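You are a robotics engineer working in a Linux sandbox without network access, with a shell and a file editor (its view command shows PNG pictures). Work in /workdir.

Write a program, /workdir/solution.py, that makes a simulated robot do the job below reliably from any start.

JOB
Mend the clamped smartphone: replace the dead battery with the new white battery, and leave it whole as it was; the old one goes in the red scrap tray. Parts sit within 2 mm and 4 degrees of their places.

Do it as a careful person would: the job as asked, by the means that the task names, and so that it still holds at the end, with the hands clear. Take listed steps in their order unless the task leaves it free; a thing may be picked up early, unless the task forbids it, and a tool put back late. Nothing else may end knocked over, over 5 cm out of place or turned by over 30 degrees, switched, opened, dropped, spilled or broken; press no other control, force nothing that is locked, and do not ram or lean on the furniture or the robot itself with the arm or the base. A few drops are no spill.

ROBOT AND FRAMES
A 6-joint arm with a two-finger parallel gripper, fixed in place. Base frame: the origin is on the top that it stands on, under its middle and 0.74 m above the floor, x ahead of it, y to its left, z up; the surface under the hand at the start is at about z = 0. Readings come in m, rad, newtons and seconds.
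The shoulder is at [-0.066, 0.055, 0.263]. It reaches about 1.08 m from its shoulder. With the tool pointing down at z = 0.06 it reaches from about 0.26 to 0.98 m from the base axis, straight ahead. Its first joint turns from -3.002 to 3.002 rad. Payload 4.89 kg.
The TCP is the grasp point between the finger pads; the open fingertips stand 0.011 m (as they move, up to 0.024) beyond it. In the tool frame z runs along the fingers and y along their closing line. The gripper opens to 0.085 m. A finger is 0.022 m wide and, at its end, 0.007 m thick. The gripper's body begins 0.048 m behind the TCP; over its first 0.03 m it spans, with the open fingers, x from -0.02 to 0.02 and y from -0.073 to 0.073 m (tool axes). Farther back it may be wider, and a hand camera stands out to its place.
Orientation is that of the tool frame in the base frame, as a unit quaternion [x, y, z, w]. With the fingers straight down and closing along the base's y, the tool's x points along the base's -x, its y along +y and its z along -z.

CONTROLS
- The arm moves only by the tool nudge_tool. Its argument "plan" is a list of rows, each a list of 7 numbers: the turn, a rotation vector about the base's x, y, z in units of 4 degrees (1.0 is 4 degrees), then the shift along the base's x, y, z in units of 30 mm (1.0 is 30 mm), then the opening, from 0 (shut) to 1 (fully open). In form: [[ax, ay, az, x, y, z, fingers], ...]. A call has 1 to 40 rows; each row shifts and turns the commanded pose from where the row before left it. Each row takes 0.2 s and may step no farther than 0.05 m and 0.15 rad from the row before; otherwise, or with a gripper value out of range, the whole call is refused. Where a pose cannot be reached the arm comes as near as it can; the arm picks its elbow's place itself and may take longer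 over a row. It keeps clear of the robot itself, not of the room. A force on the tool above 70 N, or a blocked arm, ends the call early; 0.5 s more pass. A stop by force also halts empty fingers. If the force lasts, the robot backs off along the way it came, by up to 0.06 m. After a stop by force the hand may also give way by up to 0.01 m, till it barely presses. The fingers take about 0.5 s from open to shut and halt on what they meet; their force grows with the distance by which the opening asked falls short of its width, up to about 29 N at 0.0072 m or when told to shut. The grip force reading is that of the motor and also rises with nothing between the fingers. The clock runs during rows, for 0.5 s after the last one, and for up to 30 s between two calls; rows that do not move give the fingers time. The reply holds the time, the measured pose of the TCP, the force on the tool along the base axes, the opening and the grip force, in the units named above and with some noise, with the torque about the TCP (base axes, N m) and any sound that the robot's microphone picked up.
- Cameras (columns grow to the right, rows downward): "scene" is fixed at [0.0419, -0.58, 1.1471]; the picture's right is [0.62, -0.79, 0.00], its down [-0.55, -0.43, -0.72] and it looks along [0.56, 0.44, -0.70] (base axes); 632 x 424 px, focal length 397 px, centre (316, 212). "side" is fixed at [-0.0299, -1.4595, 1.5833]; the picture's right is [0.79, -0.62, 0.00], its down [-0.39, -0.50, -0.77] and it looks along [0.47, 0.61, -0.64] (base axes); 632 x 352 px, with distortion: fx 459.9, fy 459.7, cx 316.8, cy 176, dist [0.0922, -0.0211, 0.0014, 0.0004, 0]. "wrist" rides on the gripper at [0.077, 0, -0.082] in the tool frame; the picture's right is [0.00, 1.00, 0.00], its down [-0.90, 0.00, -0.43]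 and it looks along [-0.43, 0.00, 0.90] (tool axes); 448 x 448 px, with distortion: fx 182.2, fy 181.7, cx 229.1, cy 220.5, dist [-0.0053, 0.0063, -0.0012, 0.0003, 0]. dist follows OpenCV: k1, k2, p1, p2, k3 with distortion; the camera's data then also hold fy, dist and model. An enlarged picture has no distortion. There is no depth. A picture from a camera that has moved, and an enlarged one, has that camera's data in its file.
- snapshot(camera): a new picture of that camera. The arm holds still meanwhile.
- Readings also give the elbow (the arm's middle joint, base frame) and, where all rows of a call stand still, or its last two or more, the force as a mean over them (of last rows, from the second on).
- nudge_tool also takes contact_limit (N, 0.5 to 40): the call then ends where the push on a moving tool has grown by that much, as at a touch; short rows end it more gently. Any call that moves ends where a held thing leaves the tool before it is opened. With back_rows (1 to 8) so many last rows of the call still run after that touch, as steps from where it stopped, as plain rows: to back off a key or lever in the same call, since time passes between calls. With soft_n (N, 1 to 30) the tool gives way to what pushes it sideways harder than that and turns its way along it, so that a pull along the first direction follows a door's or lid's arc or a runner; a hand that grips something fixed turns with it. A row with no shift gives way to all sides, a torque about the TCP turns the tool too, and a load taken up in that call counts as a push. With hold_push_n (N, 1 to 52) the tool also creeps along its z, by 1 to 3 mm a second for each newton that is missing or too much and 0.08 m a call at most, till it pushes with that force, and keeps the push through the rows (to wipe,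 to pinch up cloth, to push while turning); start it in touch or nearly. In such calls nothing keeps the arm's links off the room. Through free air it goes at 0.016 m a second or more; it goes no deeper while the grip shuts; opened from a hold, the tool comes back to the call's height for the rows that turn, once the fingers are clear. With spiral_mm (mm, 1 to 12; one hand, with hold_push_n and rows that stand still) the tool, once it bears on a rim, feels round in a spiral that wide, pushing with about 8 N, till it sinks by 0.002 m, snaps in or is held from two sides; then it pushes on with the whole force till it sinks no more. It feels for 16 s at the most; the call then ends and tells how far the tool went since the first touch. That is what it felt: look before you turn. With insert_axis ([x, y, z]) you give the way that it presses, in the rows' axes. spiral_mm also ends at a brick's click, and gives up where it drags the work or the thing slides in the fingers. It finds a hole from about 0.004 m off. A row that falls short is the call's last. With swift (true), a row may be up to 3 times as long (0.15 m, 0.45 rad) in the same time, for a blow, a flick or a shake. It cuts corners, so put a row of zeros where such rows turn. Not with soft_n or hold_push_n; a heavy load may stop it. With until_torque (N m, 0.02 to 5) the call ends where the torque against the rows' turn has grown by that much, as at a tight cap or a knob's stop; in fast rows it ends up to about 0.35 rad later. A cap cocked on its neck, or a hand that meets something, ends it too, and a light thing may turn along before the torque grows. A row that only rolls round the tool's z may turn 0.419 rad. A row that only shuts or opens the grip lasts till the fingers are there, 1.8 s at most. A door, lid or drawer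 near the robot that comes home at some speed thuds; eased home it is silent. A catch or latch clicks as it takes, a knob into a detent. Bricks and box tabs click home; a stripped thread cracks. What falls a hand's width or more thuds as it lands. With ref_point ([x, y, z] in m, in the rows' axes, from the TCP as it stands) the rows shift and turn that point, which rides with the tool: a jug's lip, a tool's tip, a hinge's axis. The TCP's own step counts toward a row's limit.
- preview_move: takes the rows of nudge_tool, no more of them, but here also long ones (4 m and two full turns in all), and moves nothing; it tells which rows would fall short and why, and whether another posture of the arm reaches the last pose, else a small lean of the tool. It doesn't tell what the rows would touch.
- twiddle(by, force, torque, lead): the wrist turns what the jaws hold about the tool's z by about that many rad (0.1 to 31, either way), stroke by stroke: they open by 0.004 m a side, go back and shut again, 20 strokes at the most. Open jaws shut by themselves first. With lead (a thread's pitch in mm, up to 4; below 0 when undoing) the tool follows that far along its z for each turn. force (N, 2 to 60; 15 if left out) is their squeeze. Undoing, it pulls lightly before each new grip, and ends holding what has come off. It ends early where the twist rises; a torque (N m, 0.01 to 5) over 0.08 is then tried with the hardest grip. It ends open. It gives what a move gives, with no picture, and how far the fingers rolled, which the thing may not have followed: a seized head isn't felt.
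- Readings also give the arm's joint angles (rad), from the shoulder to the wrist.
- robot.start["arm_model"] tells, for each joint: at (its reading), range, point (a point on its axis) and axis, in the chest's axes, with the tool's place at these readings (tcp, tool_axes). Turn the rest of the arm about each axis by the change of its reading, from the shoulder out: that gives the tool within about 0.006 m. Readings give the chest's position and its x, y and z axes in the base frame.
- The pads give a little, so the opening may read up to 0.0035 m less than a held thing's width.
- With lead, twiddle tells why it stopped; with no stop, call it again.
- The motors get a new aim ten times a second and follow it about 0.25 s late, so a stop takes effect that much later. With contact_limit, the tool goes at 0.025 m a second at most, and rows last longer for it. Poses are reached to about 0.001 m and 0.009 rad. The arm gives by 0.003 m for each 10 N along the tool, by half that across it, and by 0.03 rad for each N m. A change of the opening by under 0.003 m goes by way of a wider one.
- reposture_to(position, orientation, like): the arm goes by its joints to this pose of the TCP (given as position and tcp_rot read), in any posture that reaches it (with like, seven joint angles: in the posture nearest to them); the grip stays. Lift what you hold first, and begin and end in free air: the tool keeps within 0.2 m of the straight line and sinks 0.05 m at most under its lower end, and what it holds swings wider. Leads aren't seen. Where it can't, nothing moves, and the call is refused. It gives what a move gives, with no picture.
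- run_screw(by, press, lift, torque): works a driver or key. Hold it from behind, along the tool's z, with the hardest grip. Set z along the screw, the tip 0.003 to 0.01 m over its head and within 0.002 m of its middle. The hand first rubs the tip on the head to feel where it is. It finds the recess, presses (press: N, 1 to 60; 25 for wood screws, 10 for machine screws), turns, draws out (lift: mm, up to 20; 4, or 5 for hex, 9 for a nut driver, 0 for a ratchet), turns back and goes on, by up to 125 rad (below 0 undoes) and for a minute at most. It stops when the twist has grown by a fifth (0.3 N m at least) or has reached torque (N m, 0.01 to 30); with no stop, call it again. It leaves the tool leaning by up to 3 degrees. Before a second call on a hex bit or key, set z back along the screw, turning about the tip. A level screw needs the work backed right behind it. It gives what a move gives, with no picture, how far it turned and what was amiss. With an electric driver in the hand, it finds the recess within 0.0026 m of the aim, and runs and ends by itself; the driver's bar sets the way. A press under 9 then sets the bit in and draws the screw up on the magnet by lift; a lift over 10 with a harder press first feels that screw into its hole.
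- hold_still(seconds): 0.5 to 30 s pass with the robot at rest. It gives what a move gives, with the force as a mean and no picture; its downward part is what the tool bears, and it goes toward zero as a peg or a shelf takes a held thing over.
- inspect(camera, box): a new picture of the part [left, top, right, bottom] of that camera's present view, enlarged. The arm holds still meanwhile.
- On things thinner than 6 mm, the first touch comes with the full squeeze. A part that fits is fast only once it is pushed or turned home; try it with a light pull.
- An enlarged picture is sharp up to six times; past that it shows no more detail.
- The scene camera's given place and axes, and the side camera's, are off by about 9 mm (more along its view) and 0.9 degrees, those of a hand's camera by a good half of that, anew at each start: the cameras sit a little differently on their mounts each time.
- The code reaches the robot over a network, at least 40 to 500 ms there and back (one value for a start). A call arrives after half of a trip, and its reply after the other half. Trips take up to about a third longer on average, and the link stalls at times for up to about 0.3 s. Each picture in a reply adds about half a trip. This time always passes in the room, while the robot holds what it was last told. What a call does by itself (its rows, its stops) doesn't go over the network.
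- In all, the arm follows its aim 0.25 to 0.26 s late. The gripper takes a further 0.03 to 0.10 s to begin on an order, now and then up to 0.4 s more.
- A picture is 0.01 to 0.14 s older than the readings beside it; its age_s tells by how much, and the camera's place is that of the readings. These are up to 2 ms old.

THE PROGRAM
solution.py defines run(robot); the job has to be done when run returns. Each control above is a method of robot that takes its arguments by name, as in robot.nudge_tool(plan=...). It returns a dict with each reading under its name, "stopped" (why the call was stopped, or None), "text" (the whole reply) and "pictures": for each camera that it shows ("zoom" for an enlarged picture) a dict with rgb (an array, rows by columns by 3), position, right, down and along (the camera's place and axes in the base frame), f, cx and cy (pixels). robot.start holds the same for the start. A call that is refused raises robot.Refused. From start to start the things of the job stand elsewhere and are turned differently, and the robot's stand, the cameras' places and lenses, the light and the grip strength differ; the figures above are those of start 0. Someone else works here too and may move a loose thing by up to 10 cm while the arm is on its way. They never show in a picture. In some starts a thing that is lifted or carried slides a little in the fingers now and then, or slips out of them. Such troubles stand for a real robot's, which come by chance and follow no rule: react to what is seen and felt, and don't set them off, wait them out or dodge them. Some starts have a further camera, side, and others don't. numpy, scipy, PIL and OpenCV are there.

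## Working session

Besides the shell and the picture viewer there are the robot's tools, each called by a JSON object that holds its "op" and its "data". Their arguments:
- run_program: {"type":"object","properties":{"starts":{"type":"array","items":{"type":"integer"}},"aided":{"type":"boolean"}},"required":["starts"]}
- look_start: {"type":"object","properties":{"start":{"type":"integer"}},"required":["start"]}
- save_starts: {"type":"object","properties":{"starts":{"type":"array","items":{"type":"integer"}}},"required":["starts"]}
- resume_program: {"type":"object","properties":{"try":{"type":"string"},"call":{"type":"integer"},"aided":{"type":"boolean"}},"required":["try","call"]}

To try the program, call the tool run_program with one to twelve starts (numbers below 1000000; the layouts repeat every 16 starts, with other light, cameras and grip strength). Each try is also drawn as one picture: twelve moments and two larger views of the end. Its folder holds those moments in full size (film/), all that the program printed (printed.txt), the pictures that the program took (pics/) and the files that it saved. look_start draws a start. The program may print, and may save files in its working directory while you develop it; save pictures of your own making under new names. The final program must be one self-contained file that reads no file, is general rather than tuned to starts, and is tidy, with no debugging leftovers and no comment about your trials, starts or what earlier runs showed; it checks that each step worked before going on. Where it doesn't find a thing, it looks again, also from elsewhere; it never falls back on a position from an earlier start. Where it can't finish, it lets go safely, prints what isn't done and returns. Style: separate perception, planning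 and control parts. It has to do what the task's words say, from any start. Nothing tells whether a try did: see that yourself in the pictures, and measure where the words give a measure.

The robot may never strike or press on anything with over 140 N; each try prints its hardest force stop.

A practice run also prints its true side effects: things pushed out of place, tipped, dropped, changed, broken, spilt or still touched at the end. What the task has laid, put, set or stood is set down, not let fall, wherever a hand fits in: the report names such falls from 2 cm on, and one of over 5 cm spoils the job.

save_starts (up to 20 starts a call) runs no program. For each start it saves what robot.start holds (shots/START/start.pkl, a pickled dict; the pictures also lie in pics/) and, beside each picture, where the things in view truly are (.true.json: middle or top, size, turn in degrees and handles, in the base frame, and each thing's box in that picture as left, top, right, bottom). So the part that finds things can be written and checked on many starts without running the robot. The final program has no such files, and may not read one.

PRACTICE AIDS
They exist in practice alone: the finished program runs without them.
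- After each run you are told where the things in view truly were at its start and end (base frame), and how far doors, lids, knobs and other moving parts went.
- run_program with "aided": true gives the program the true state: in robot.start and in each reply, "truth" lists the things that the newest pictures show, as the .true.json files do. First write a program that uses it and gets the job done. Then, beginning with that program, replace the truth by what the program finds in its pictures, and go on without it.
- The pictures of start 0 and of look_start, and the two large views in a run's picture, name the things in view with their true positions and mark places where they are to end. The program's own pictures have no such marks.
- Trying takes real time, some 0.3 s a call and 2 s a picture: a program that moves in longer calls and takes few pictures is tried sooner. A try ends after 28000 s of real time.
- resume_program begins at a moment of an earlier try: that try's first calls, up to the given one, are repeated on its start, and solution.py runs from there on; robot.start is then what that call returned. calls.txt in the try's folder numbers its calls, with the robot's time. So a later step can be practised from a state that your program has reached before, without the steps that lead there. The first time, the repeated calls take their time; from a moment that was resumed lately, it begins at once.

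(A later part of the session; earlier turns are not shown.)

```bash
cd /workdir; cat dev/src/a_head.py dev/src/b_parts.py dev/src/c_percep.py
```

```text
"""Replace the dead battery of a clamped smartphone.

The program finds the phone, calibrates the hand camera on it, takes off the back cover and the camera
cover plate, puts the dead battery in the scrap tray, and fits the new battery, the plate and the cover.

Poses are 4 x 4 matrices. Lengths are in metres, except in the drawings of the parts, which are in mm.
A part's frame lies at the middle of its top face, with y toward the phone's camera end and z up.
"""
import re
from contextlib import suppress
from dataclasses import dataclass, replace
from functools import partial
from itertools import islice

import cv2
import numpy as np
from numpy.linalg import inv, norm
from scipy.spatial.transform import Rotation

MM = 0.001
DEG = np.pi / 180


class Unfinished(Exception):
    """The job cannot go on."""


class Retry(Exception):
    """This attempt at a step failed; the step begins again with a new look."""


# ---------------------------------------------------------------------------------------------------------------
# Geometry
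# ---------------------------------------------------------------------------------------------------------------

# Which of a pose's shifts (0 to 2) and turns (3 to 5) a fit may change.
FREELY, LEVEL, LEVEL_AT_HEIGHT = (0, 1, 2, 3, 4, 5), (0, 1, 2, 5), (0, 1, 5)


def pose(position=(0, 0, 0), rotvec=(0, 0, 0)):
    matrix = np.eye(4)
    matrix[:3, :3] = Rotation.from_rotvec(rotvec).as_matrix()
    matrix[:3, 3] = position
    return matrix


def flat_pose(position, yaw):
    return pose(position, (0, 0, yaw))


def twist(vector):
    return pose(vector[:3], vector[3:])


def apply(frame, points):
    return np.asarray(points, float) @ frame[:3, :3].T + frame[:3, 3]


def rotvec_of(frame):
    return Rotation.from_matrix(frame[:3, :3]).as_rotvec()


def yaw_of(frame):
    return np.arctan2(frame[1, 0] - frame[0, 1], frame[0, 0] + frame[1, 1])


def tilt_of(frame):
    return np.arccos(np.clip(abs(frame[2, 2]), 0, 1))


def wrap(angle):
    return (angle + np.pi) % (2 * np.pi) - np.pi


def at_height(frame, z):
    moved = frame.copy()
    moved[2, 3] = z
    return moved


def raised(frame, rise):
    return at_height(frame, frame[2, 3] + rise)


def outward(frame, distance):
    """A pose moved away from the robot's axis."""
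    return pose((*frame[:2, 3] * distance / norm(frame[:2, 3]), 0)) @ frame


def difference(start, end):
    """The shift and the turn, in the base's axes, that lead from one pose to another."""
    return end[:3, 3] - start[:3, 3], rotvec_of(end @ inv(start))


def square(middle, half_side):
    return middle + [(x, y, 0) for x in (-half_side, half_side) for y in (-half_side, half_side)]


def gap(a, b):
    """Distance and angle between two poses."""
    return tuple(map(norm, difference(a, b)))


# ---------------------------------------------------------------------------------------------------------------
# The parts
# ---------------------------------------------------------------------------------------------------------------

# Contrasts are weights for the shades of a colour: brightness, greenness, redness and warmth.
BRIGHTER, DARKER = (1, 0, 0, 0), (-1, 0, 0, 0)
GREENER, LESS_GREEN = (0, 1, 0, 0), (0, -1, 0, 0)
REDDER, WARMER = (0, 0, 1, 0), (0, 0, 0, 1)


@dataclass(frozen=True)
class Outline:
    """A rounded rectangle on a part, in mm.

    contrast tells how its inside differs from its outside, and wall how far the part drops around it.
    A faint outline shows only against some backgrounds, so it can refine and confirm a pose but not find one.
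    """
    x: float
    y: float
    z: float
    width: float
    length: float
    radius: float
    contrast: tuple
    wall: float = 0.0
    sides: tuple = (0, 1, 2, 3)
    faint: bool = False

    def trace(self, spacing):
        """Points and outward normals along the chosen sides (0: +x, 1: +y, 2: -x, 3: -y)."""
        straight = (self.width / 2 - self.radius, self.length / 2 - self.radius)
        for side in self.sides:
            normal = np.array([np.cos(side * np.pi / 2), np.sin(side * np.pi / 2)])
            along = np.array([-normal[1], normal[0]])
            out, half = straight[side % 2], straight[1 - side % 2]
            middle = np.array([self.x, self.y]) + normal * out
            count = int(2 * half / spacing)
            for offset in (np.arange(count) - (count - 1) / 2) * spacing:
                yield middle + normal * self.radius + along * offset, normal
            count = round(np.pi / 2 * self.radius / spacing)
            for k in range(count):
                angle = (k + 0.5) / count * np.pi / 2
                radial = normal * np.cos(angle) + along * np.sin(angle)
                yield middle + along * half + radial * self.radius, radial


def circle(x, y, z, diameter, contrast, wall=0.0):
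    return Outline(x, y, z, diameter, diameter, diameter / 2, contrast, wall)


class Drawing:
    """The edges by which a part is known, as points in its frame, and how many mm they may be off."""

    def __init__(self, *outlines, spacing=1.5, slack=0.3):
        rows = np.array([[*point, outline.z, *normal, 0, outline.wall, *outline.contrast, outline.faint]
                         for outline in outlines for point, normal in outline.trace(spacing)])
        self.points, self.normals = rows[:, :3] * MM, rows[:, 3:6]
        self.wall, self.contrast, self.bold = rows[:, 6] * MM, rows[:, 7:11], rows[:, 11] == 0
        self.radius = norm(self.points[:, :2], axis=1).max()
        self.slack = slack


@dataclass(frozen=True)
class Grip:
    """Where the fingertips belong on a part, how wide it is there, and how far the hand is turned from crosswise."""
    point: tuple
    width: float
    turn: float = 0.0


def crosswise(x, y, z, width):
    return Grip((x * MM, y * MM, z * MM), width * MM)


def lengthwise(x, y, z, width):
    return Grip((x * MM, y * MM, z * MM), width * MM, -90 * DEG)


@dataclass(frozen=True, eq=False)
class Part:
    """The first of a part's grips is the usual one, and push_point is where the fingertips press it home.

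    seat is the part's place in the phone's frame, and lead_in the height above it at which the part clears the rim.
    """
    name: str
    size: tuple
    drawing: Drawing
    freedom: tuple = FREELY
    grips: tuple = ()
    push_point: tuple = (0, 0, 0)
    seat: tuple = None
    lead_in: float = None


BATTERY_SIZE = (56 * MM, 72 * MM, 5 * MM)
BATTERY_GRIPS = (crosswise(0, 0, -4, 56), crosswise(0, 0, -4, 56), lengthwise(-3, 0, -4, 72),
                 crosswise(0, 15, -4, 56), lengthwise(10, 0, -4, 72), crosswise(0, -15, -4, 56),
                 lengthwise(-15, 0, -4, 72), crosswise(0, 25, -4, 56), crosswise(0, -25, -4, 56))
BATTERY_SEAT = (0, -10.9 * MM, -2 * MM)
BATTERY_RINGS = (-19.4, -9.85, -0.3, 9.2, 18.7)

COVER = Part(
    "back cover", (72 * MM, 148 * MM, 7 * MM),
    Drawing(Outline(0, 0, 0, 72, 148, 7, GREENER, wall=7),
            circle(0, -8, 14.9, 31.8, LESS_GREEN, wall=15),
            Outline(-18, 50, 0.3, 18.2, 32.4, 1, LESS_GREEN)),
    grips=(crosswise(0, -8, 3.5, 32),) * 2 + (lengthwise(0, -8, 3.5, 32),), push_point=(0, -8 * MM, 15 * MM),
    seat=(0, 0, 0), lead_in=8 * MM)

PLATE = Part(
    "camera cover plate", (62 * MM, 42 * MM, 1.2 * MM),
    Drawing(Outline(0, 0, 0, 62, 42, 3.5, DARKER, wall=1.2, faint=True),
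            Outline(21.5, -4, 0.6, 7, 20, 0, BRIGHTER),
            Outline(-18, 2.1, 5.3, 16, 29.8, 4, BRIGHTER, wall=5.3),
            circle(-18, 9, 6.6, 7.8, DARKER),
            circle(-18, -5, 6.6, 7.8, DARKER), spacing=1.0),
    grips=(crosswise(-18, 2, 1, 16),) * 2 + (lengthwise(-18, 2, 1, 30),), push_point=(4 * MM, 0, 0),
    seat=(0, 48 * MM, -1.6 * MM), lead_in=4 * MM)

NEW_BATTERY = Part(
    "new battery", BATTERY_SIZE,
    Drawing(Outline(0, 0, 0, 56, 72, 2, BRIGHTER, wall=5),
            Outline(0, 33.2, 0.5, 54, 4.4, 0, GREENER, sides=(3,)),
            Outline(0, -5.8, 0.6, 33.7, 11.6, 0, GREENER),
            Outline(17.3, 23, 0.7, 3.4, 7.3, 0, DARKER),
            *(circle(x, -19, 0.7, 6.2, DARKER) for x in BATTERY_RINGS)),
    grips=BATTERY_GRIPS, seat=BATTERY_SEAT, lead_in=7.5 * MM)

DEAD_BATTERY = Part(
    "dead battery", BATTERY_SIZE,
    Drawing(Outline(0, -5.6, 0.6, 33.6, 31.3, 15.6, REDDER),
            Outline(0, 0, 0, 55, 71, 2, WARMER, wall=5, faint=True),
            Outline(0, -5.6, 0.6, 24, 11.5, 0, BRIGHTER, sides=(2,)),
            Outline(17.3, 23, 0.7, 3.4, 7.3, 0, BRIGHTER),
            *(circle(x, -19, 0.7, 6.2, BRIGHTER) for x in (BATTERY_RINGS[0], BATTERY_RINGS[-1])), spacing=1.0),
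    grips=BATTERY_GRIPS, seat=BATTERY_SEAT)

TRAY = Part(
    "scrap tray", (125 * MM, 140 * MM, 23.5 * MM),
    Drawing(Outline(0, 0, 0, 125, 140, 12, REDDER, wall=20), spacing=3, slack=1.0), LEVEL_AT_HEIGHT)

# The mended phone's parts in the order in which they go in, and the height of its back over the bench.
STACK = (NEW_BATTERY, PLATE, COVER)
PHONE_TOP = 32 * MM


# ---------------------------------------------------------------------------------------------------------------
# Perception
# ---------------------------------------------------------------------------------------------------------------

SEARCH_CELL = 2 * MM
FAINT_WEIGHT = 0.35
REACHES = (4, 3, 2, 1.2, 0.8, 0.6)  # How many mm from a drawing the rounds of a fit look for edges.
LIKELY, SURE, CLEAN = 0.55, 0.72, 0.85  # Qualities of a sighting.


def fingertip_reach(opening):
    """How far the fingertips stand beyond the TCP."""
    return np.interp(opening / MM, (20, 35, 45, 55.3, 62.4, 70, 85), (24.1, 23.1, 21.6, 19.9, 18.6, 16.5, 10.9)) * MM


def shades(colours):
    red, green, blue = np.moveaxis(colours, -1, 0)
    return 0.8 * np.stack([0.72 * (red + green + blue), green - red, red - green, red - blue], -1)


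def camera_pose(picture):
    axes = np.column_stack([picture["right"], picture["down"], picture["along"]])
    return pose(picture["position"], Rotation.from_matrix(axes).as_rotvec())


class View:
    """A picture with its camera's pose. For the hand camera, tool and opening tell what the gripper hides."""

    def __init__(self, picture, camera=None, tool=None, opening=None):
        self.rgb = np.asarray(picture["rgb"], np.float32)
        self.focal = float(picture["f"])
        self.centre = np.array([picture["cx"], picture["cy"]], float)
        self.camera = camera_pose(picture) if camera is None else camera
        self.tool, self.opening = tool, opening

    def project(self, points, camera=None):
        camera = self.camera if camera is None else camera
        local = (points - camera[:3, 3]) @ camera[:3, :3]
        return local[..., :2] / np.maximum(local[..., 2:], MM) * self.focal + self.centre

    def point_at(self, pixel, z):
        ray = self.camera[:3, :3] @ np.append((np.asarray(pixel) - self.centre) / self.focal, 1)
        return self.camera[:3, 3] + ray * (z - self.camera[2, 3]) / min(ray[2], -0.01)

    def pixel_size(self, point):
        return norm(point - self.camera[:3, 3]) / self.focal

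    def sample(self, pixels, rgb=None):
        pixels = np.asarray(pixels, np.float32)
        return cv2.remap(self.rgb if rgb is None else rgb, pixels[..., 0], pixels[..., 1], cv2.INTER_CUBIC,
                         borderMode=cv2.BORDER_REPLICATE)

    def shows(self, points):
        pixels = self.project(points)
        shown = ((pixels > 3) & (pixels < np.array(self.rgb.shape[1::-1]) - 4)).all(-1)
        return shown if self.tool is None else shown & ~self._behind_gripper(points)

    def _behind_gripper(self, points):
        to_tool = inv(self.tool)
        points, eye = apply(to_tool, points), apply(to_tool, self.camera[:3, 3])
        tip = fingertip_reach(self.opening)
        hidden = np.zeros(points.shape[:-1], bool)
        for x in (13 * MM, 4 * MM, -4 * MM, -13 * MM):
            share = (eye[0] - x) / np.maximum(eye[0] - points[..., 0], eye[0] - x)
            side = abs(eye[1] + share * (points[..., 1] - eye[1])) - self.opening / 2
            above_tip = tip + 2 * MM - (eye[2] + share * (points[..., 2] - eye[2]))
            thickness = np.interp(above_tip, (8 * MM, 10 * MM, 35 * MM, 60 * MM), (10 * MM, 20 * MM, 24 * MM, 70 * MM))
            finger = (above_tip > 0) & (side > -2 * MM) & (side < thickness)
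            palm = (above_tip > 68 * MM) & (side < thickness)
            hidden |= (points[..., 0] < 13 * MM) & (finger | palm)
        return hidden

    def laid_on(self, plane, radius, cell):
        """The picture laid on a frame's xy plane: its colours, which cells it shows, and the cells' places."""
        offsets = np.arange(-round(radius / cell), round(radius / cell) + 1) * cell
        x, y = np.meshgrid(offsets, offsets)
        places = apply(plane, np.stack([x, y, np.zeros_like(x)], -1))
        smooth = cv2.GaussianBlur(self.rgb, (0, 0), max(0.4 * cell / self.pixel_size(plane[:3, 3]), 0.3))
        return np.maximum(self.sample(self.project(places), smooth), 0), self.shows(places), places


class Matches:
    """The picture's edges that lie next to those of a drawing at a given pose."""

    def __init__(self, view, drawing, frame, reach):
        points, clear = self._clear_edges(view, drawing, frame)
        world, normals = apply(frame, points), drawing.normals @ frame[:3, :3].T
        clear &= view.shows(world) & (drawing.bold | (reach < 1))
        pixels = view.project(world)
        tangent = view.project(world + np.cross(frame[:3, 2], normals) * MM) - pixels
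        across = tangent[:, ::-1] * (1, -1) / np.maximum(norm(tangent, axis=1, keepdims=True), 1e-9)
        per_mm = np.sum((view.project(world + normals * MM) - pixels) * across, axis=1)
        across, per_mm = across * np.sign(per_mm)[:, None], np.maximum(abs(per_mm), 1e-3)
        span = np.clip(reach * np.median(per_mm), 2.0, 40.0)
        shift, found = self._steepest_step(view, pixels, across, tangent, drawing.contrast, span)
        found &= clear
        self.view, self.bold = view, drawing.bold[found]
        self.expected = max(np.sum(clear & drawing.bold), 0.3 * np.sum(drawing.bold))
        self.points, self.pixels = points[found], (pixels + across * shift[:, None])[found]
        self.across = (across / per_mm[:, None])[found]
        self.tolerance = max(drawing.slack, 0.6 / np.median(per_mm))

    @staticmethod
    def _clear_edges(view, drawing, frame):
        """An edge whose side wall faces the camera counts only where that wall looks thin."""
        sight = apply(inv(frame), view.camera[:3, 3]) - drawing.points
        wall_width = drawing.wall * np.sum(sight * drawing.normals, axis=1) / np.maximum(sight[:, 2], MM)
        points = drawing.points.copy()
        points[:, 2] -= np.where(wall_width > 0, drawing.wall / 2, 0)
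        return points, wall_width < 1.2 * MM

    @staticmethod
    def _steepest_step(view, pixels, across, tangent, contrast, span):
        steps = np.arange(-np.ceil(span) - 2, np.ceil(span) + 2.1, 0.5)
        lines = pixels[:, None] + across[:, None] * steps[:, None]
        profile = shades(np.mean([view.sample(lines + tangent[:, None] * s) for s in (-0.4, 0, 0.4)], axis=0))

        def fall(values):
            level = cv2.GaussianBlur(np.einsum("ijk,ik->ij", values, contrast).astype(np.float32), (9, 1), 1.4)
            return level[:, :-2] - level[:, 2:]

        plain, within_hue = fall(profile), fall(np.maximum(profile, 0))
        before, here, after, steps = plain[:, :-2], plain[:, 1:-1], plain[:, 2:], steps[2:-2]
        peaks = np.where((here >= before) & (here > after), within_hue[:, 1:-1], 0)
        best = (np.sqrt(np.maximum(peaks, 0)) * np.exp(-0.5 * (steps / span) ** 2)).argmax(1)
        pick = np.arange(len(pixels)), best
        bend = np.minimum(before[pick] - 2 * here[pick] + after[pick], -1e-6)
        return steps[best] + 0.25 * (before[pick] - after[pick]) / bend, peaks[pick] > 3

    def misfit(self, frame, camera=None):
        """How far each edge of the picture lies from the drawing's, in mm."""
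        return np.sum((self.view.project(apply(frame, self.points), camera) - self.pixels) * self.across, axis=1)


def robust_solve(misfit, damping, scale, rounds=4):
    """The parameters, near zero, that make misfit small, with little weight on misfits well over scale."""
    x = np.zeros(len(damping))
    for _ in range(rounds):
        error = misfit(x)
        slope = np.column_stack([(misfit(x + step) - error) / 1e-6 for step in np.eye(len(x)) * 1e-6])
        weighted = slope / (1 + (error[:, None] / scale) ** 2)
        x -= np.linalg.solve(weighted.T @ slope + np.diag(damping ** 2), weighted.T @ error + damping ** 2 * x)
    return x


@dataclass
class Sighting:
    """A part's pose, the share of its visible edges that agree with it, and the matched edges."""
    pose: np.ndarray
    quality: float
    matches: Matches


def fit(view, drawing, frame, freedom=FREELY, reaches=REACHES):
    """Move a drawing from a rough pose till its edges lie on the picture's."""
    basis = np.eye(6)[:, freedom]
    for reach in reaches:
        matches = Matches(view, drawing, frame, reach)
        if len(matches.points) < 20:
            return Sighting(frame, 0.0, matches)
        damping = reach * np.array([40, 40, 120, 15, 15, 3.0]) @ basis
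        weight = np.where(matches.bold, 1, FAINT_WEIGHT)
        step = robust_solve(lambda x: weight * matches.misfit(frame @ twist(basis @ x)), damping,
                            max(0.25 * reach, 0.4 * matches.tolerance), rounds=3)
        frame = frame @ twist(basis @ step)
    agreeing = abs(matches.misfit(frame)) < matches.tolerance
    bonus = np.sum(agreeing & ~matches.bold) / 2
    return Sighting(frame, (np.sum(agreeing & matches.bold) + bonus) / (matches.expected + bonus), matches)


def best_of(sightings):
    return max(sightings, key=lambda sighting: sighting.quality)


def improved(view, drawing, sighting, freedom):
    """The best of a sighting and of fits that begin end for end, nearer to the camera, or farther from it."""
    end_for_end = fit(view, drawing, sighting.pose @ flat_pose((0, 0, 0), np.pi), freedom)
    sighting = max(sighting, end_for_end, key=lambda candidate: candidate.quality * candidate.matches.expected)
    for _ in range(3):
        if sighting.quality < CLEAN and freedom == FREELY:
            to_camera = view.camera[:3, 3] - sighting.pose[:3, 3]
            starts = [pose(share * to_camera) @ sighting.pose for share in (-0.1, 0.1)]
            sighting = best_of([sighting, *(fit(view, drawing, start, reaches=(8, 6, *REACHES)) for start in starts)])
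    return sighting


def edge_responses(colours, shown, contrasts):
    """For each contrast and each of 16 directions, a map of how clearly such an edge runs through a cell."""
    valid = cv2.erode(shown.astype(np.uint8), np.ones((3, 3), np.uint8))
    responses = []
    for contrast in contrasts:
        level = (np.maximum(shades(np.log(colours + 25)), 0) @ contrast).astype(np.float32)
        dx, dy = cv2.Sobel(level, -1, 1, 0) / 8, cv2.Sobel(level, -1, 0, 1) / 8
        weight = valid / (np.hypot(dx, dy) + 0.08)
        dx, dy = (cv2.GaussianBlur(d * weight, (0, 0), 0.8) for d in (dx, dy))
        responses.append([(-dx * np.cos(a) - dy * np.sin(a)).astype(np.float32) for a in np.arange(16) * np.pi / 8])
    return responses


def rough_poses(view, drawing, plane, radius):
    """For each turn of a drawing within a plane, the pose at which its edges lie best on the picture's, scored."""
    chosen = np.flatnonzero(drawing.bold)[::max(1, drawing.bold.sum() // 100)]
    points, normals = drawing.points[chosen], drawing.normals[chosen]
    contrasts, kinds = np.unique(drawing.contrast[chosen], axis=0, return_inverse=True)
    margin = int((drawing.radius + 10 * MM) / SEARCH_CELL)
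    colours, shown, places = view.laid_on(plane, radius + margin * SEARCH_CELL, SEARCH_CELL)
    responses = edge_responses(colours, shown, contrasts)
    size = len(places) - 2 * margin
    eye = apply(inv(plane), view.camera[:3, 3])
    parallax = -points[:, 2:] * eye[:2] / max(eye[2], 0.05)
    for yaw in np.arange(0, 360, 6) * DEG:
        turned = flat_pose((0, 0, 0), yaw)
        cells = np.round((apply(turned, points)[:, :2] + parallax) / SEARCH_CELL).astype(int) + margin
        directions = np.round((np.arctan2(normals[:, 1], normals[:, 0]) + yaw) * 8 / np.pi).astype(int) % 16
        score = np.zeros((size, size), np.float32)
        for (column, row), kind, direction in zip(np.clip(cells, 0, 2 * margin), kinds.ravel(), directions):
            score += responses[kind][direction][row:row + size, column:column + size]
        row, column = np.unravel_index(score.argmax(), score.shape)
        yield score[row, column], pose(places[row + margin, column + margin], rotvec_of(plane @ turned))


def search(view, drawing, planes, radius, freedom=FREELY):
    """The best sighting of a drawing in any of the planes, within radius of that plane's origin."""
    candidates = [candidate for plane in planes for candidate in rough_poses(view, drawing, plane, radius)]
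    distinct = []
    for _, frame in sorted(candidates, key=lambda candidate: -candidate[0]):
        if all(distance > 10 * MM or angle > 10 * DEG for distance, angle in (gap(frame, other) for other in distinct)):
            distinct.append(frame)
            if len(distinct) == 6:
                break
    return improved(view, drawing, best_of(fit(view, drawing, frame, freedom) for frame in distinct), freedom)


def calibrate(sightings, mount):
    """The hand camera's true pose on the tool and the phone's pose, from several sightings of the closed phone."""
    phone = flat_pose((*sightings[0].pose[:2, 3], PHONE_TOP), yaw_of(sightings[0].pose))

    def adjusted(x):
        return mount @ twist(x[:6]), phone @ flat_pose((x[6], x[7], 0), x[8])

    def misfit(x):
        new_mount, new_phone = adjusted(x)
        return np.concatenate([s.matches.misfit(new_phone, s.matches.view.tool @ new_mount) for s in sightings])

    for scale in (10, 0.4):
        mount, phone = adjusted(robust_solve(misfit, np.array([10, 10, 10, 10, 10, 10, 1, 1, 1.0]), scale, rounds=6))
    return mount, phone, np.median(abs(misfit(np.zeros(9))))


def bare_bench(view, yaw, cell, radius=0.36):
    """A map, turned by yaw, of where the hand camera shows the bench's bare wood, and the places of its cells."""
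    plane = flat_pose((*view.tool[:2, 3], 0), yaw)
    colours, shown, places = view.laid_on(plane, radius, cell)
    level = np.log(cv2.medianBlur(colours, 3) + 10)
    look = np.dstack([level[..., 0] - level[..., 1], level[..., 1] - level[..., 2], level.mean(-1)])
    near = shown & (norm(places - plane[:3, 3], axis=-1) < radius / 2)
    return shown & (abs(look - np.median(look[near], axis=0)) < (0.13, 0.15, 0.7)).all(-1), places


def green_spots(view):
    """Where on the bench the green patches of a picture would lie, the largest first."""
    red, green, blue = cv2.split(view.rgb + 10)
    mask = (green > 1.15 * red) & (green > 0.97 * blue) & (green > 45)
    count, _, stats, centres = cv2.connectedComponentsWithStats(mask.astype(np.uint8))
    spots = []
    for k in range(1, count):
        point = view.point_at(centres[k], PHONE_TOP)
        area = stats[k, cv2.CC_STAT_AREA] * view.pixel_size(point) ** 2
        if 0.15 < norm(point[:2]) < 1.0 and area > 4e-4:
            spots.append((area, point))
    return [point for _, point in sorted(spots, key=lambda spot: -spot[0])]
```

```bash
cd /workdir; cat dev/src/d_plan.py dev/src/e_control.py
```

```text
# ---------------------------------------------------------------------------------------------------------------
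# Planning
# ---------------------------------------------------------------------------------------------------------------

# The fingers point down and close across a part, with the hand camera over the part's -y end.
HAND_ON_PART = flat_pose((0, 0, 0), 90 * DEG) @ pose(rotvec=(0, np.pi, 0))
OVER_LEAFLET, OVERVIEW_HEIGHT, TRAVEL_HEIGHT, CARRY_HEIGHT = 0.31, 0.22, 0.10, 42 * MM
LEAFLET_LINE = 0.09  # The leaflet stands behind the clamp, farther than this from the phone's middle.
ROBOT_CLEARANCE, LOOKOUT_RADIUS, SPARE_REACH = 0.40, 0.42, 0.035
FINGER_WIDTH, FINGER_THICKNESS = 22 * MM, 7 * MM
LEANS = np.array([0, -2, -4, -6, -8, -11, -14, -18, -22, -26, -30]) * DEG
HAND_TURNS, STEEPEST_HAND = (-120 * DEG, 60 * DEG), 15 * DEG
SEAT_SHIFTS = np.array([(0, 0, 0)] * 3 + [(0.8, 0, 0), (-0.8, 0, 0), (0, 0.8, 0), (0, -0.8, 0)]) * MM
MAP_CELL, PARKING_MARGINS, SLIDE = 4 * MM, (55 * MM, 25 * MM), 40 * MM


def hand_at(frame, offset=(0, 0, 0), yaw=0.0, pitch=0.0):
    """The tool's pose at an offset in a frame, set as for gripping a part that lies like that frame."""
    return frame @ flat_pose(offset, yaw) @ pose(rotvec=(pitch, 0, 0)) @ HAND_ON_PART


def fingertips_at(frame, point, opening, lean):
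    """The tool's pose with its fingertips at a point in a frame, leaning about their closing line."""
    dip = max(FINGER_WIDTH / 2 * np.sin(abs(lean)) - 0.7 * MM, 0)
    return hand_at(frame, np.add(point, (0, 0, dip)), pitch=lean) @ pose((0, 0, -fingertip_reach(opening)))


def gripping(grip, frame, lean):
    """The tool's pose for a grip on a part. The fingers close parallel to its top, but tip with it only so far."""
    spot = (levelled(frame) if tilt_of(frame) < 2.5 * DEG else frame) @ flat_pose(grip.point, grip.turn)
    slope = np.arcsin(spot[2, 1])
    spot = spot @ pose(rotvec=(np.clip(slope, -STEEPEST_HAND, STEEPEST_HAND) - slope, 0, 0))
    return fingertips_at(at_height(spot, max(spot[2, 3], 1.2 * MM)), (0, 0, 0), grip.width, lean)


def ways(start, end):
    """Lists of waypoints between two poses: the straight way, then ever wider swings round the robot's body."""
    yield [end]
    shift, turn = difference(start, end)
    halfway = pose(start[:3, 3] + shift / 2, rotvec_of(pose(rotvec=turn / 2) @ start))
    for swing in (0.04, 0.08, 0.14):
        yield [outward(halfway, swing), end]


def around(frame, distance):
    """A pose shifted to the four corners of a level square."""
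    return [pose(shift) @ frame for shift in square(np.zeros(3), distance)]


def corners(part, frame, margin=0.0):
    width, length, thickness = part.size
    return apply(frame, [(i * (width / 2 + margin), j * (length / 2 + margin), z)
                         for i in (-1, 1) for j in (-1, 1) for z in (0, -thickness)])


def levelled(frame):
    return flat_pose(frame[:3, 3], yaw_of(frame))


def level_planes(point, heights):
    return [pose((point[0], point[1], z)) for z in heights]


def leaning_planes(point):
    return [pose((point[0], point[1], z), lean * np.array([np.cos(way), np.sin(way), 0]))
            for z, lean in ((15 * MM, 20 * DEG), (35 * MM, 20 * DEG), (22 * MM, 42 * DEG))
            for way in np.arange(0, 360, 45) * DEG]


def lookouts(tool):
    """Poses from which to look for the phone: higher up, nearer to the robot, and on an arc toward straight ahead."""
    x, y, z = tool[:3, 3]
    high = at_height(tool, max(z, OVER_LEAFLET))
    yield high
    yield outward(high, LOOKOUT_RADIUS - np.hypot(x, y))
    bearing = np.arctan2(y, x)
    for swung in np.arange(0, abs(bearing) + 30 * DEG, 30 * DEG):
        way = bearing - np.sign(bearing) * swung
        yield hand_at(flat_pose((0, 0, 0), way - 90 * DEG), (0, LOOKOUT_RADIUS, high[2, 3]))


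class Bench:
    """Plans poses and paths. Its frame lies on the bench under the phone, with y toward the leaflet."""

    def __init__(self, phone):
        self.phone = phone
        self.frame = at_height(phone, 0)

    def local(self, point):
        return apply(inv(self.frame), point)

    def seat(self, part):
        return self.phone @ pose(part.seat)

    def overview(self, x=0.10, y=-0.06):
        return hand_at(self.frame, (x, y, OVERVIEW_HEIGHT))

    def way_in(self, tool):
        """Waypoints toward the overview that lead over the leaflet, if the hand begins behind its foot."""
        start, goal = self.local(tool[:3, 3]), self.overview()
        if start[1] < 0.03:
            return []
        share = (start[1] - 0.03) / (start[1] - self.local(goal[:3, 3])[1])
        high = at_height(tool, max(tool[2, 3], OVER_LEAFLET))
        clear = high.copy()
        clear[:2, 3] += share * (goal[:2, 3] - tool[:2, 3])
        return [high, clear]

    def calibration_poses(self):
        return [hand_at(self.frame, offset, yaw * DEG, pitch * DEG) for offset, yaw, pitch in (
            ((0.0, 0.04, 0.13), 0, 0), ((0.05, 0.02, 0.11), 0, 0), ((0.03, 0.02, 0.11), -55, 0),
            ((0.0, 0.0, 0.11), 0, -15), ((-0.02, 0.02, 0.15), 0, 0), ((-0.01, 0.03, 0.13), 50, 0),
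            ((0.0, 0.05, 0.10), 0, 0))]

    def vantage(self, point, height, ahead=0.03):
        """A pose from which the hand camera sees a point of the bench clear of the fingers."""
        x, y, _ = self.local(point)
        return hand_at(self.frame, (x, min(y + ahead, LEAFLET_LINE), height))

    def is_off_phone(self, part, frame):
        local = self.local(corners(part, frame))[:, :2]
        return (local.min(0) > (0.05, 0.09)).any() or (local.max(0) < (-0.05, -0.09)).any()

    def excess_turn(self, frame, turn):
        """How far beyond its range the hand would be if it were turned so far from crosswise over a part."""
        middle = np.mean(HAND_TURNS)
        hand = middle + wrap(yaw_of(frame) + turn - yaw_of(self.frame) - middle)
        return hand - np.clip(hand, *HAND_TURNS)

    def choose_grip(self, part, frame, misses):
        """The grip to try after so many misses. Grips with which the fingers close most nearly level come first.

        A battery in the phone is taken at the gaps in the phone's walls.
        """
        grips = sorted(part.grips, key=lambda grip: int(abs((frame @ flat_pose(grip.point, grip.turn))[2, 0]) / 0.09))
        x, y, z = apply(inv(frame), self.seat(part)[:3, 3])
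        if part.size == BATTERY_SIZE and abs(x) < 10 * MM and abs(y) < 40 * MM and z > -5.5 * MM:
            grips = [replace(grip, point=(0, np.clip(grip.point[1] + y, -25 * MM, 25 * MM), grip.point[2]))
                     if grip.turn == 0 else grip for grip in grips if grip.turn == 0 or tilt_of(frame) > 3 * DEG]
        grip = grips[misses % len(grips)]
        return grip if abs(self.excess_turn(frame, grip.turn)) < 5 * DEG else replace(grip, turn=grip.turn + np.pi)

    def lies_in_seat(self, part, frame, aside, above):
        """Whether a part lies square in its seat, at most so far aside of it and above it."""
        error = inv(self.seat(part)) @ frame
        return (norm(error[:2, 3]) < aside and error[2, 3] < above
                and abs(yaw_of(error)) < 2.5 * DEG and tilt_of(error) < 3.8 * DEG)

    def parking_spots(self, part, view):
        """Poses for a part on bare bench within easy reach: roomy ones first, and of these the nearest."""
        bare, places = bare_bench(view, yaw_of(self.frame), MAP_CELL)
        allowed = norm(places, axis=-1) > ROBOT_CLEARANCE
        allowed &= self.local(places)[..., 1] + part.size[1] / 2 < LEAFLET_LINE
        for margin in PARKING_MARGINS:
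            columns, rows = (int((side + 2 * margin) / MAP_CELL) | 1 for side in part.size[:2])
            roomy = cv2.erode(bare.astype(np.uint8), np.ones((rows, columns), np.uint8), borderValue=0) > 0
            while len(free := places[roomy & allowed]):
                place = free[norm(free - self.frame[:3, 3], axis=1).argmin()]
                yield flat_pose((*place[:2], part.size[2]), yaw_of(self.frame))
                allowed &= norm(places - place, axis=-1) > 0.06

    def way_out(self, part, frame, view):
        """The level shift of a part that leads over the most bare bench and not toward the leaflet's foot."""
        bare, places = bare_bench(view, yaw_of(self.frame), MAP_CELL)

        def footprint(shift):
            local = apply(inv(levelled(frame)), places - shift)[..., :2]
            return (abs(local) < np.array(part.size[:2]) / 2 + 4 * MM).all(-1)

        shifts = [SLIDE * flat_pose((0, 0, 0), yaw_of(frame) + way)[:3, 0] for way in np.arange(0, 360, 30) * DEG]
        shifts = [shift for shift in shifts if shift @ self.frame[:3, 1] < MM
                  or self.local(frame[:3, 3] + shift)[1] < LEAFLET_LINE - 20 * MM]
        return max(shifts, key=lambda shift: np.mean(bare[footprint(shift) & ~footprint(0)]))

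    def route(self, part, start, end):
        """The poses through which a part is carried, so that it passes in front of the leaflet."""
        for frame in (start, end):
            excess = self.local(corners(part, frame))[:, 1].max() - LEAFLET_LINE
            if excess > 0:
                yield pose(-excess * self.frame[:3, 1]) @ frame
        yield end

    def in_tray(self, tray):
        """The dead battery's pose in the middle of the tray."""
        turn = wrap(2 * (yaw_of(tray) - yaw_of(self.frame))) / 2
        return flat_pose((*tray[:2, 3], 8 * MM), yaw_of(self.frame) + turn) @ pose((0, -6 * MM, 0))


@dataclass
class Hold:
    """A part in the fingers. pose is its pose in the tool's frame."""
    part: Part
    grip: Grip
    pose: np.ndarray

    @property
    def tips(self):
        return np.array([0, 0, fingertip_reach(self.grip.width)])

    def tool_for(self, frame):
        return frame @ inv(self.pose)

    def pivoted(self, angle):
        """The part's pose in the tool's frame if it had swung about the fingertips."""
        return pose(self.tips, (0, angle, 0)) @ pose(-self.tips) @ self.pose

    def lowest(self, tool):
        """The height of the part's lowest corner, or of a fingertip's if that is lower."""
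        pads = square(np.zeros(3), 0.5) * (FINGER_WIDTH, self.grip.width + 2 * FINGER_THICKNESS, 0) + self.tips
        return apply(tool, [*corners(self.part, self.pose), *pads])[:, 2].min()

    def carrying(self, tool):
        """The tool's pose moved up or down so that the part just clears everything on the bench."""
        return raised(tool, CARRY_HEIGHT - self.lowest(tool))

    def suits_seat(self):
        """Whether the part can go into its seat as it lies in the fingers."""
        x, y, z = apply(inv(self.pose), self.tips) - self.part.grips[0].point
        return np.hypot(x, y) < 20 * MM and z > -3 * MM and tilt_of(self.pose) < 18 * DEG


# ---------------------------------------------------------------------------------------------------------------
# Control
# ---------------------------------------------------------------------------------------------------------------

ROW_TURN, ROW_SHIFT, FULL_OPENING = 4 * DEG, 30 * MM, 85 * MM
TOUCH_FORCE, SLIDING_FORCE, GUARD_FORCE = 3.0, 8.0, 10.0
PUSH_FORCES = (3.0, 6.0, 10.0)
SQUEEZE = 10 * MM
NOTHING = (0, 0, 0)


class Arm:
    """Moves the tool and keeps its latest readings. latched counts, by ear, the parts that are fast in the phone."""

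    def __init__(self, robot):
        self.robot = robot
        self.asked_opening = min(robot.start["opening"], FULL_OPENING)
        self.latched = len(STACK)
        self._read(robot.start)

    def _read(self, reply):
        self.tool = pose(reply["position"], Rotation.from_quat(reply["tcp_rot"]).as_rotvec())
        self.opening, self.stopped = reply["opening"], reply["stopped"]
        self.fell_short = "out of reach" in reply["text"]
        self.force = np.array(reply.get("mean force", reply["force"]))

    def _listen(self, reply):
        heard = " ".join(re.findall(r"heard: (.*)", reply["text"]))
        self.latched = min(max(self.latched + heard.count("snap") - heard.count("pop"), 0), len(STACK))
        return reply

    @staticmethod
    def _rows(shift, turn, count, opening):
        row = np.concatenate([np.divide(turn, ROW_TURN), np.divide(shift, ROW_SHIFT)]) / max(count, 1)
        return [[*row.tolist(), min(opening / FULL_OPENING, 1.0)]] * count

    def reaches(self, *waypoints):
        """Whether the arm could go through the waypoints from where it is."""
        rows = [row for start, end in zip([self.tool, *waypoints], waypoints)
                for row in self._rows(*difference(start, end), 8, self.asked_opening + SQUEEZE)]
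        return "fall short" not in self.robot.preview_move(plan=rows)["text"]

    def step(self, shift=NOTHING, turn=NOTHING, stride=0.04, rest=2, **options):
        """Shift and turn the tool in rows of at most stride, then let it settle. True if all rows ran."""
        count = int(np.ceil(max(norm(shift) / stride, norm(turn) / 0.12)))
        rows = self._rows(shift, turn, count, self.asked_opening)
        rows += self._rows(NOTHING, NOTHING, rest, self.asked_opening)
        for first in range(0, len(rows), 40):
            self._read(self._listen(self.robot.nudge_tool(plan=rows[first:first + 40], **options)))
            if self.stopped and "left the tool" in self.stopped:
                raise Retry("it slipped out of the fingers")
            if self.stopped or self.fell_short:
                return False
        return True

    def move(self, target, **options):
        return self.step(*difference(self.tool, target), **options)

    def go(self, target, **options):
        """A move through free air, which has to arrive."""
        if not self.move(target, **options):
            raise Retry(f"a move was stopped ({self.stopped or 'out of reach'})")

    def cross(self, target, stride=0.04):
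        """Go to a pose by the shortest way that is in reach. False if there is none."""
        for way in ways(self.tool, target):
            if self.reaches(*way):
                if all(self.move(waypoint, stride=stride, rest=3) for waypoint in way):
                    return True
                if self.stopped:
                    raise Retry(f"a move was stopped ({self.stopped})")
        return False

    def align(self, target, tolerance):
        """Correct the tool's pose till it lies at the target as closely as the arm allows."""
        for _ in range(5):
            distance, angle = gap(self.tool, target)
            if norm((self.tool - target)[:2, 3]) < tolerance and distance < 1.2 * MM and angle < 0.4 * DEG:
                return
            self.go(target, stride=0.01)

    def travel(self, target):
        """Go over a pose at a height at which the fingers clear the things on the bench. False if out of reach."""
        if self.tool[2, 3] < TRAVEL_HEIGHT - 5 * MM:
            self.go(at_height(self.tool, TRAVEL_HEIGHT), stride=0.02, rest=0)
        return self.cross(at_height(target, max(target[2, 3], TRAVEL_HEIGHT)))

    def feel(self, target, force=TOUCH_FORCE):
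        """Creep down to a pose or till something is touched. Tells how far short of the pose the tool ended."""
        for _ in range(4):
            touched = not self.move(target, stride=MM, contact_limit=force)
            short = -apply(inv(target), self.tool[:3, 3])[2]
            if touched or abs(short) < 0.5 * MM:
                break
        return short

    def push_home(self, target, wanted):
        """Push toward a pose, a little harder each time, till so many parts are fast."""
        for force in PUSH_FORCES:
            self.feel(target, force)
            if self.latched >= wanted:
                self.latched = wanted
                return

    def unload(self):
        """Give way to the forces on the tool, so that nothing springs when the fingers open."""
        for _ in range(4):
            self.step(rest=3)
            if norm(self.force) < 3:
                return
            self.step(self.force * (0.1 * MM, 0.1 * MM, 0.2 * MM), rest=1)

    def set_fingers(self, opening):
        self.asked_opening = opening
        self.step(rest=3)

    def grasp(self, width):
        """Close the fingers on a thing, lightly at first. True if they find it as wide as that."""
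        self.set_fingers(width - SQUEEZE / 3)
        if self.force[2] > 1.5 * TOUCH_FORCE:
            self.unload()
        self.set_fingers(width - SQUEEZE)
        return abs(self.opening - width + MM) < 3 * MM

    def back_off(self):
        """Draw the empty fingers back, and go on if the robot stops for the thing that they have left."""
        target = self.tool @ pose((0, 0, -20 * MM))
        for _ in range(3):
            with suppress(Retry):
                self.move(target, stride=5 * MM)
                return

    def picture(self, camera):
        return self._listen(self.robot.snapshot(camera=camera))["pictures"][camera]

    def enlarged(self, camera, whole, pixels=None):
        """An enlarged picture of the square, within a camera's whole view, that holds the pixels."""
        size = np.array(whole.rgb.shape[1::-1])
        pixels = np.clip([(0, 0), size] if pixels is None else pixels, 0, size)
        half = np.clip(np.ptp(pixels, axis=0).max() / 2, 30, size.min() / 2)
        middle = np.clip((pixels.min(0) + pixels.max(0)) / 2, half, size - half)
        box = [int(value) for value in (*(middle - half), *(middle + half))]
        return self._listen(self.robot.inspect(camera=camera, box=box))["pictures"]["zoom"]


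class HandCamera:
    """Takes enlarged pictures with the wrist camera and tells where they were taken from."""

    def __init__(self, arm):
        self.arm = arm
        self.lens = View(arm.robot.start["pictures"]["wrist"])
        self.stated_mount = self.mount = inv(arm.tool) @ self.lens.camera

    def view(self, points=None):
        """A view that takes in the points, or the camera's whole field."""
        pixels = None if points is None else self.lens.project(points, self.arm.tool @ self.mount)
        picture = self.arm.enlarged("wrist", self.lens, pixels)
        tool = camera_pose(picture) @ inv(self.stated_mount)
        tool[:3, 3] = self.arm.tool[:3, 3]
        return View(picture, tool @ self.mount, tool, self.arm.opening)
```

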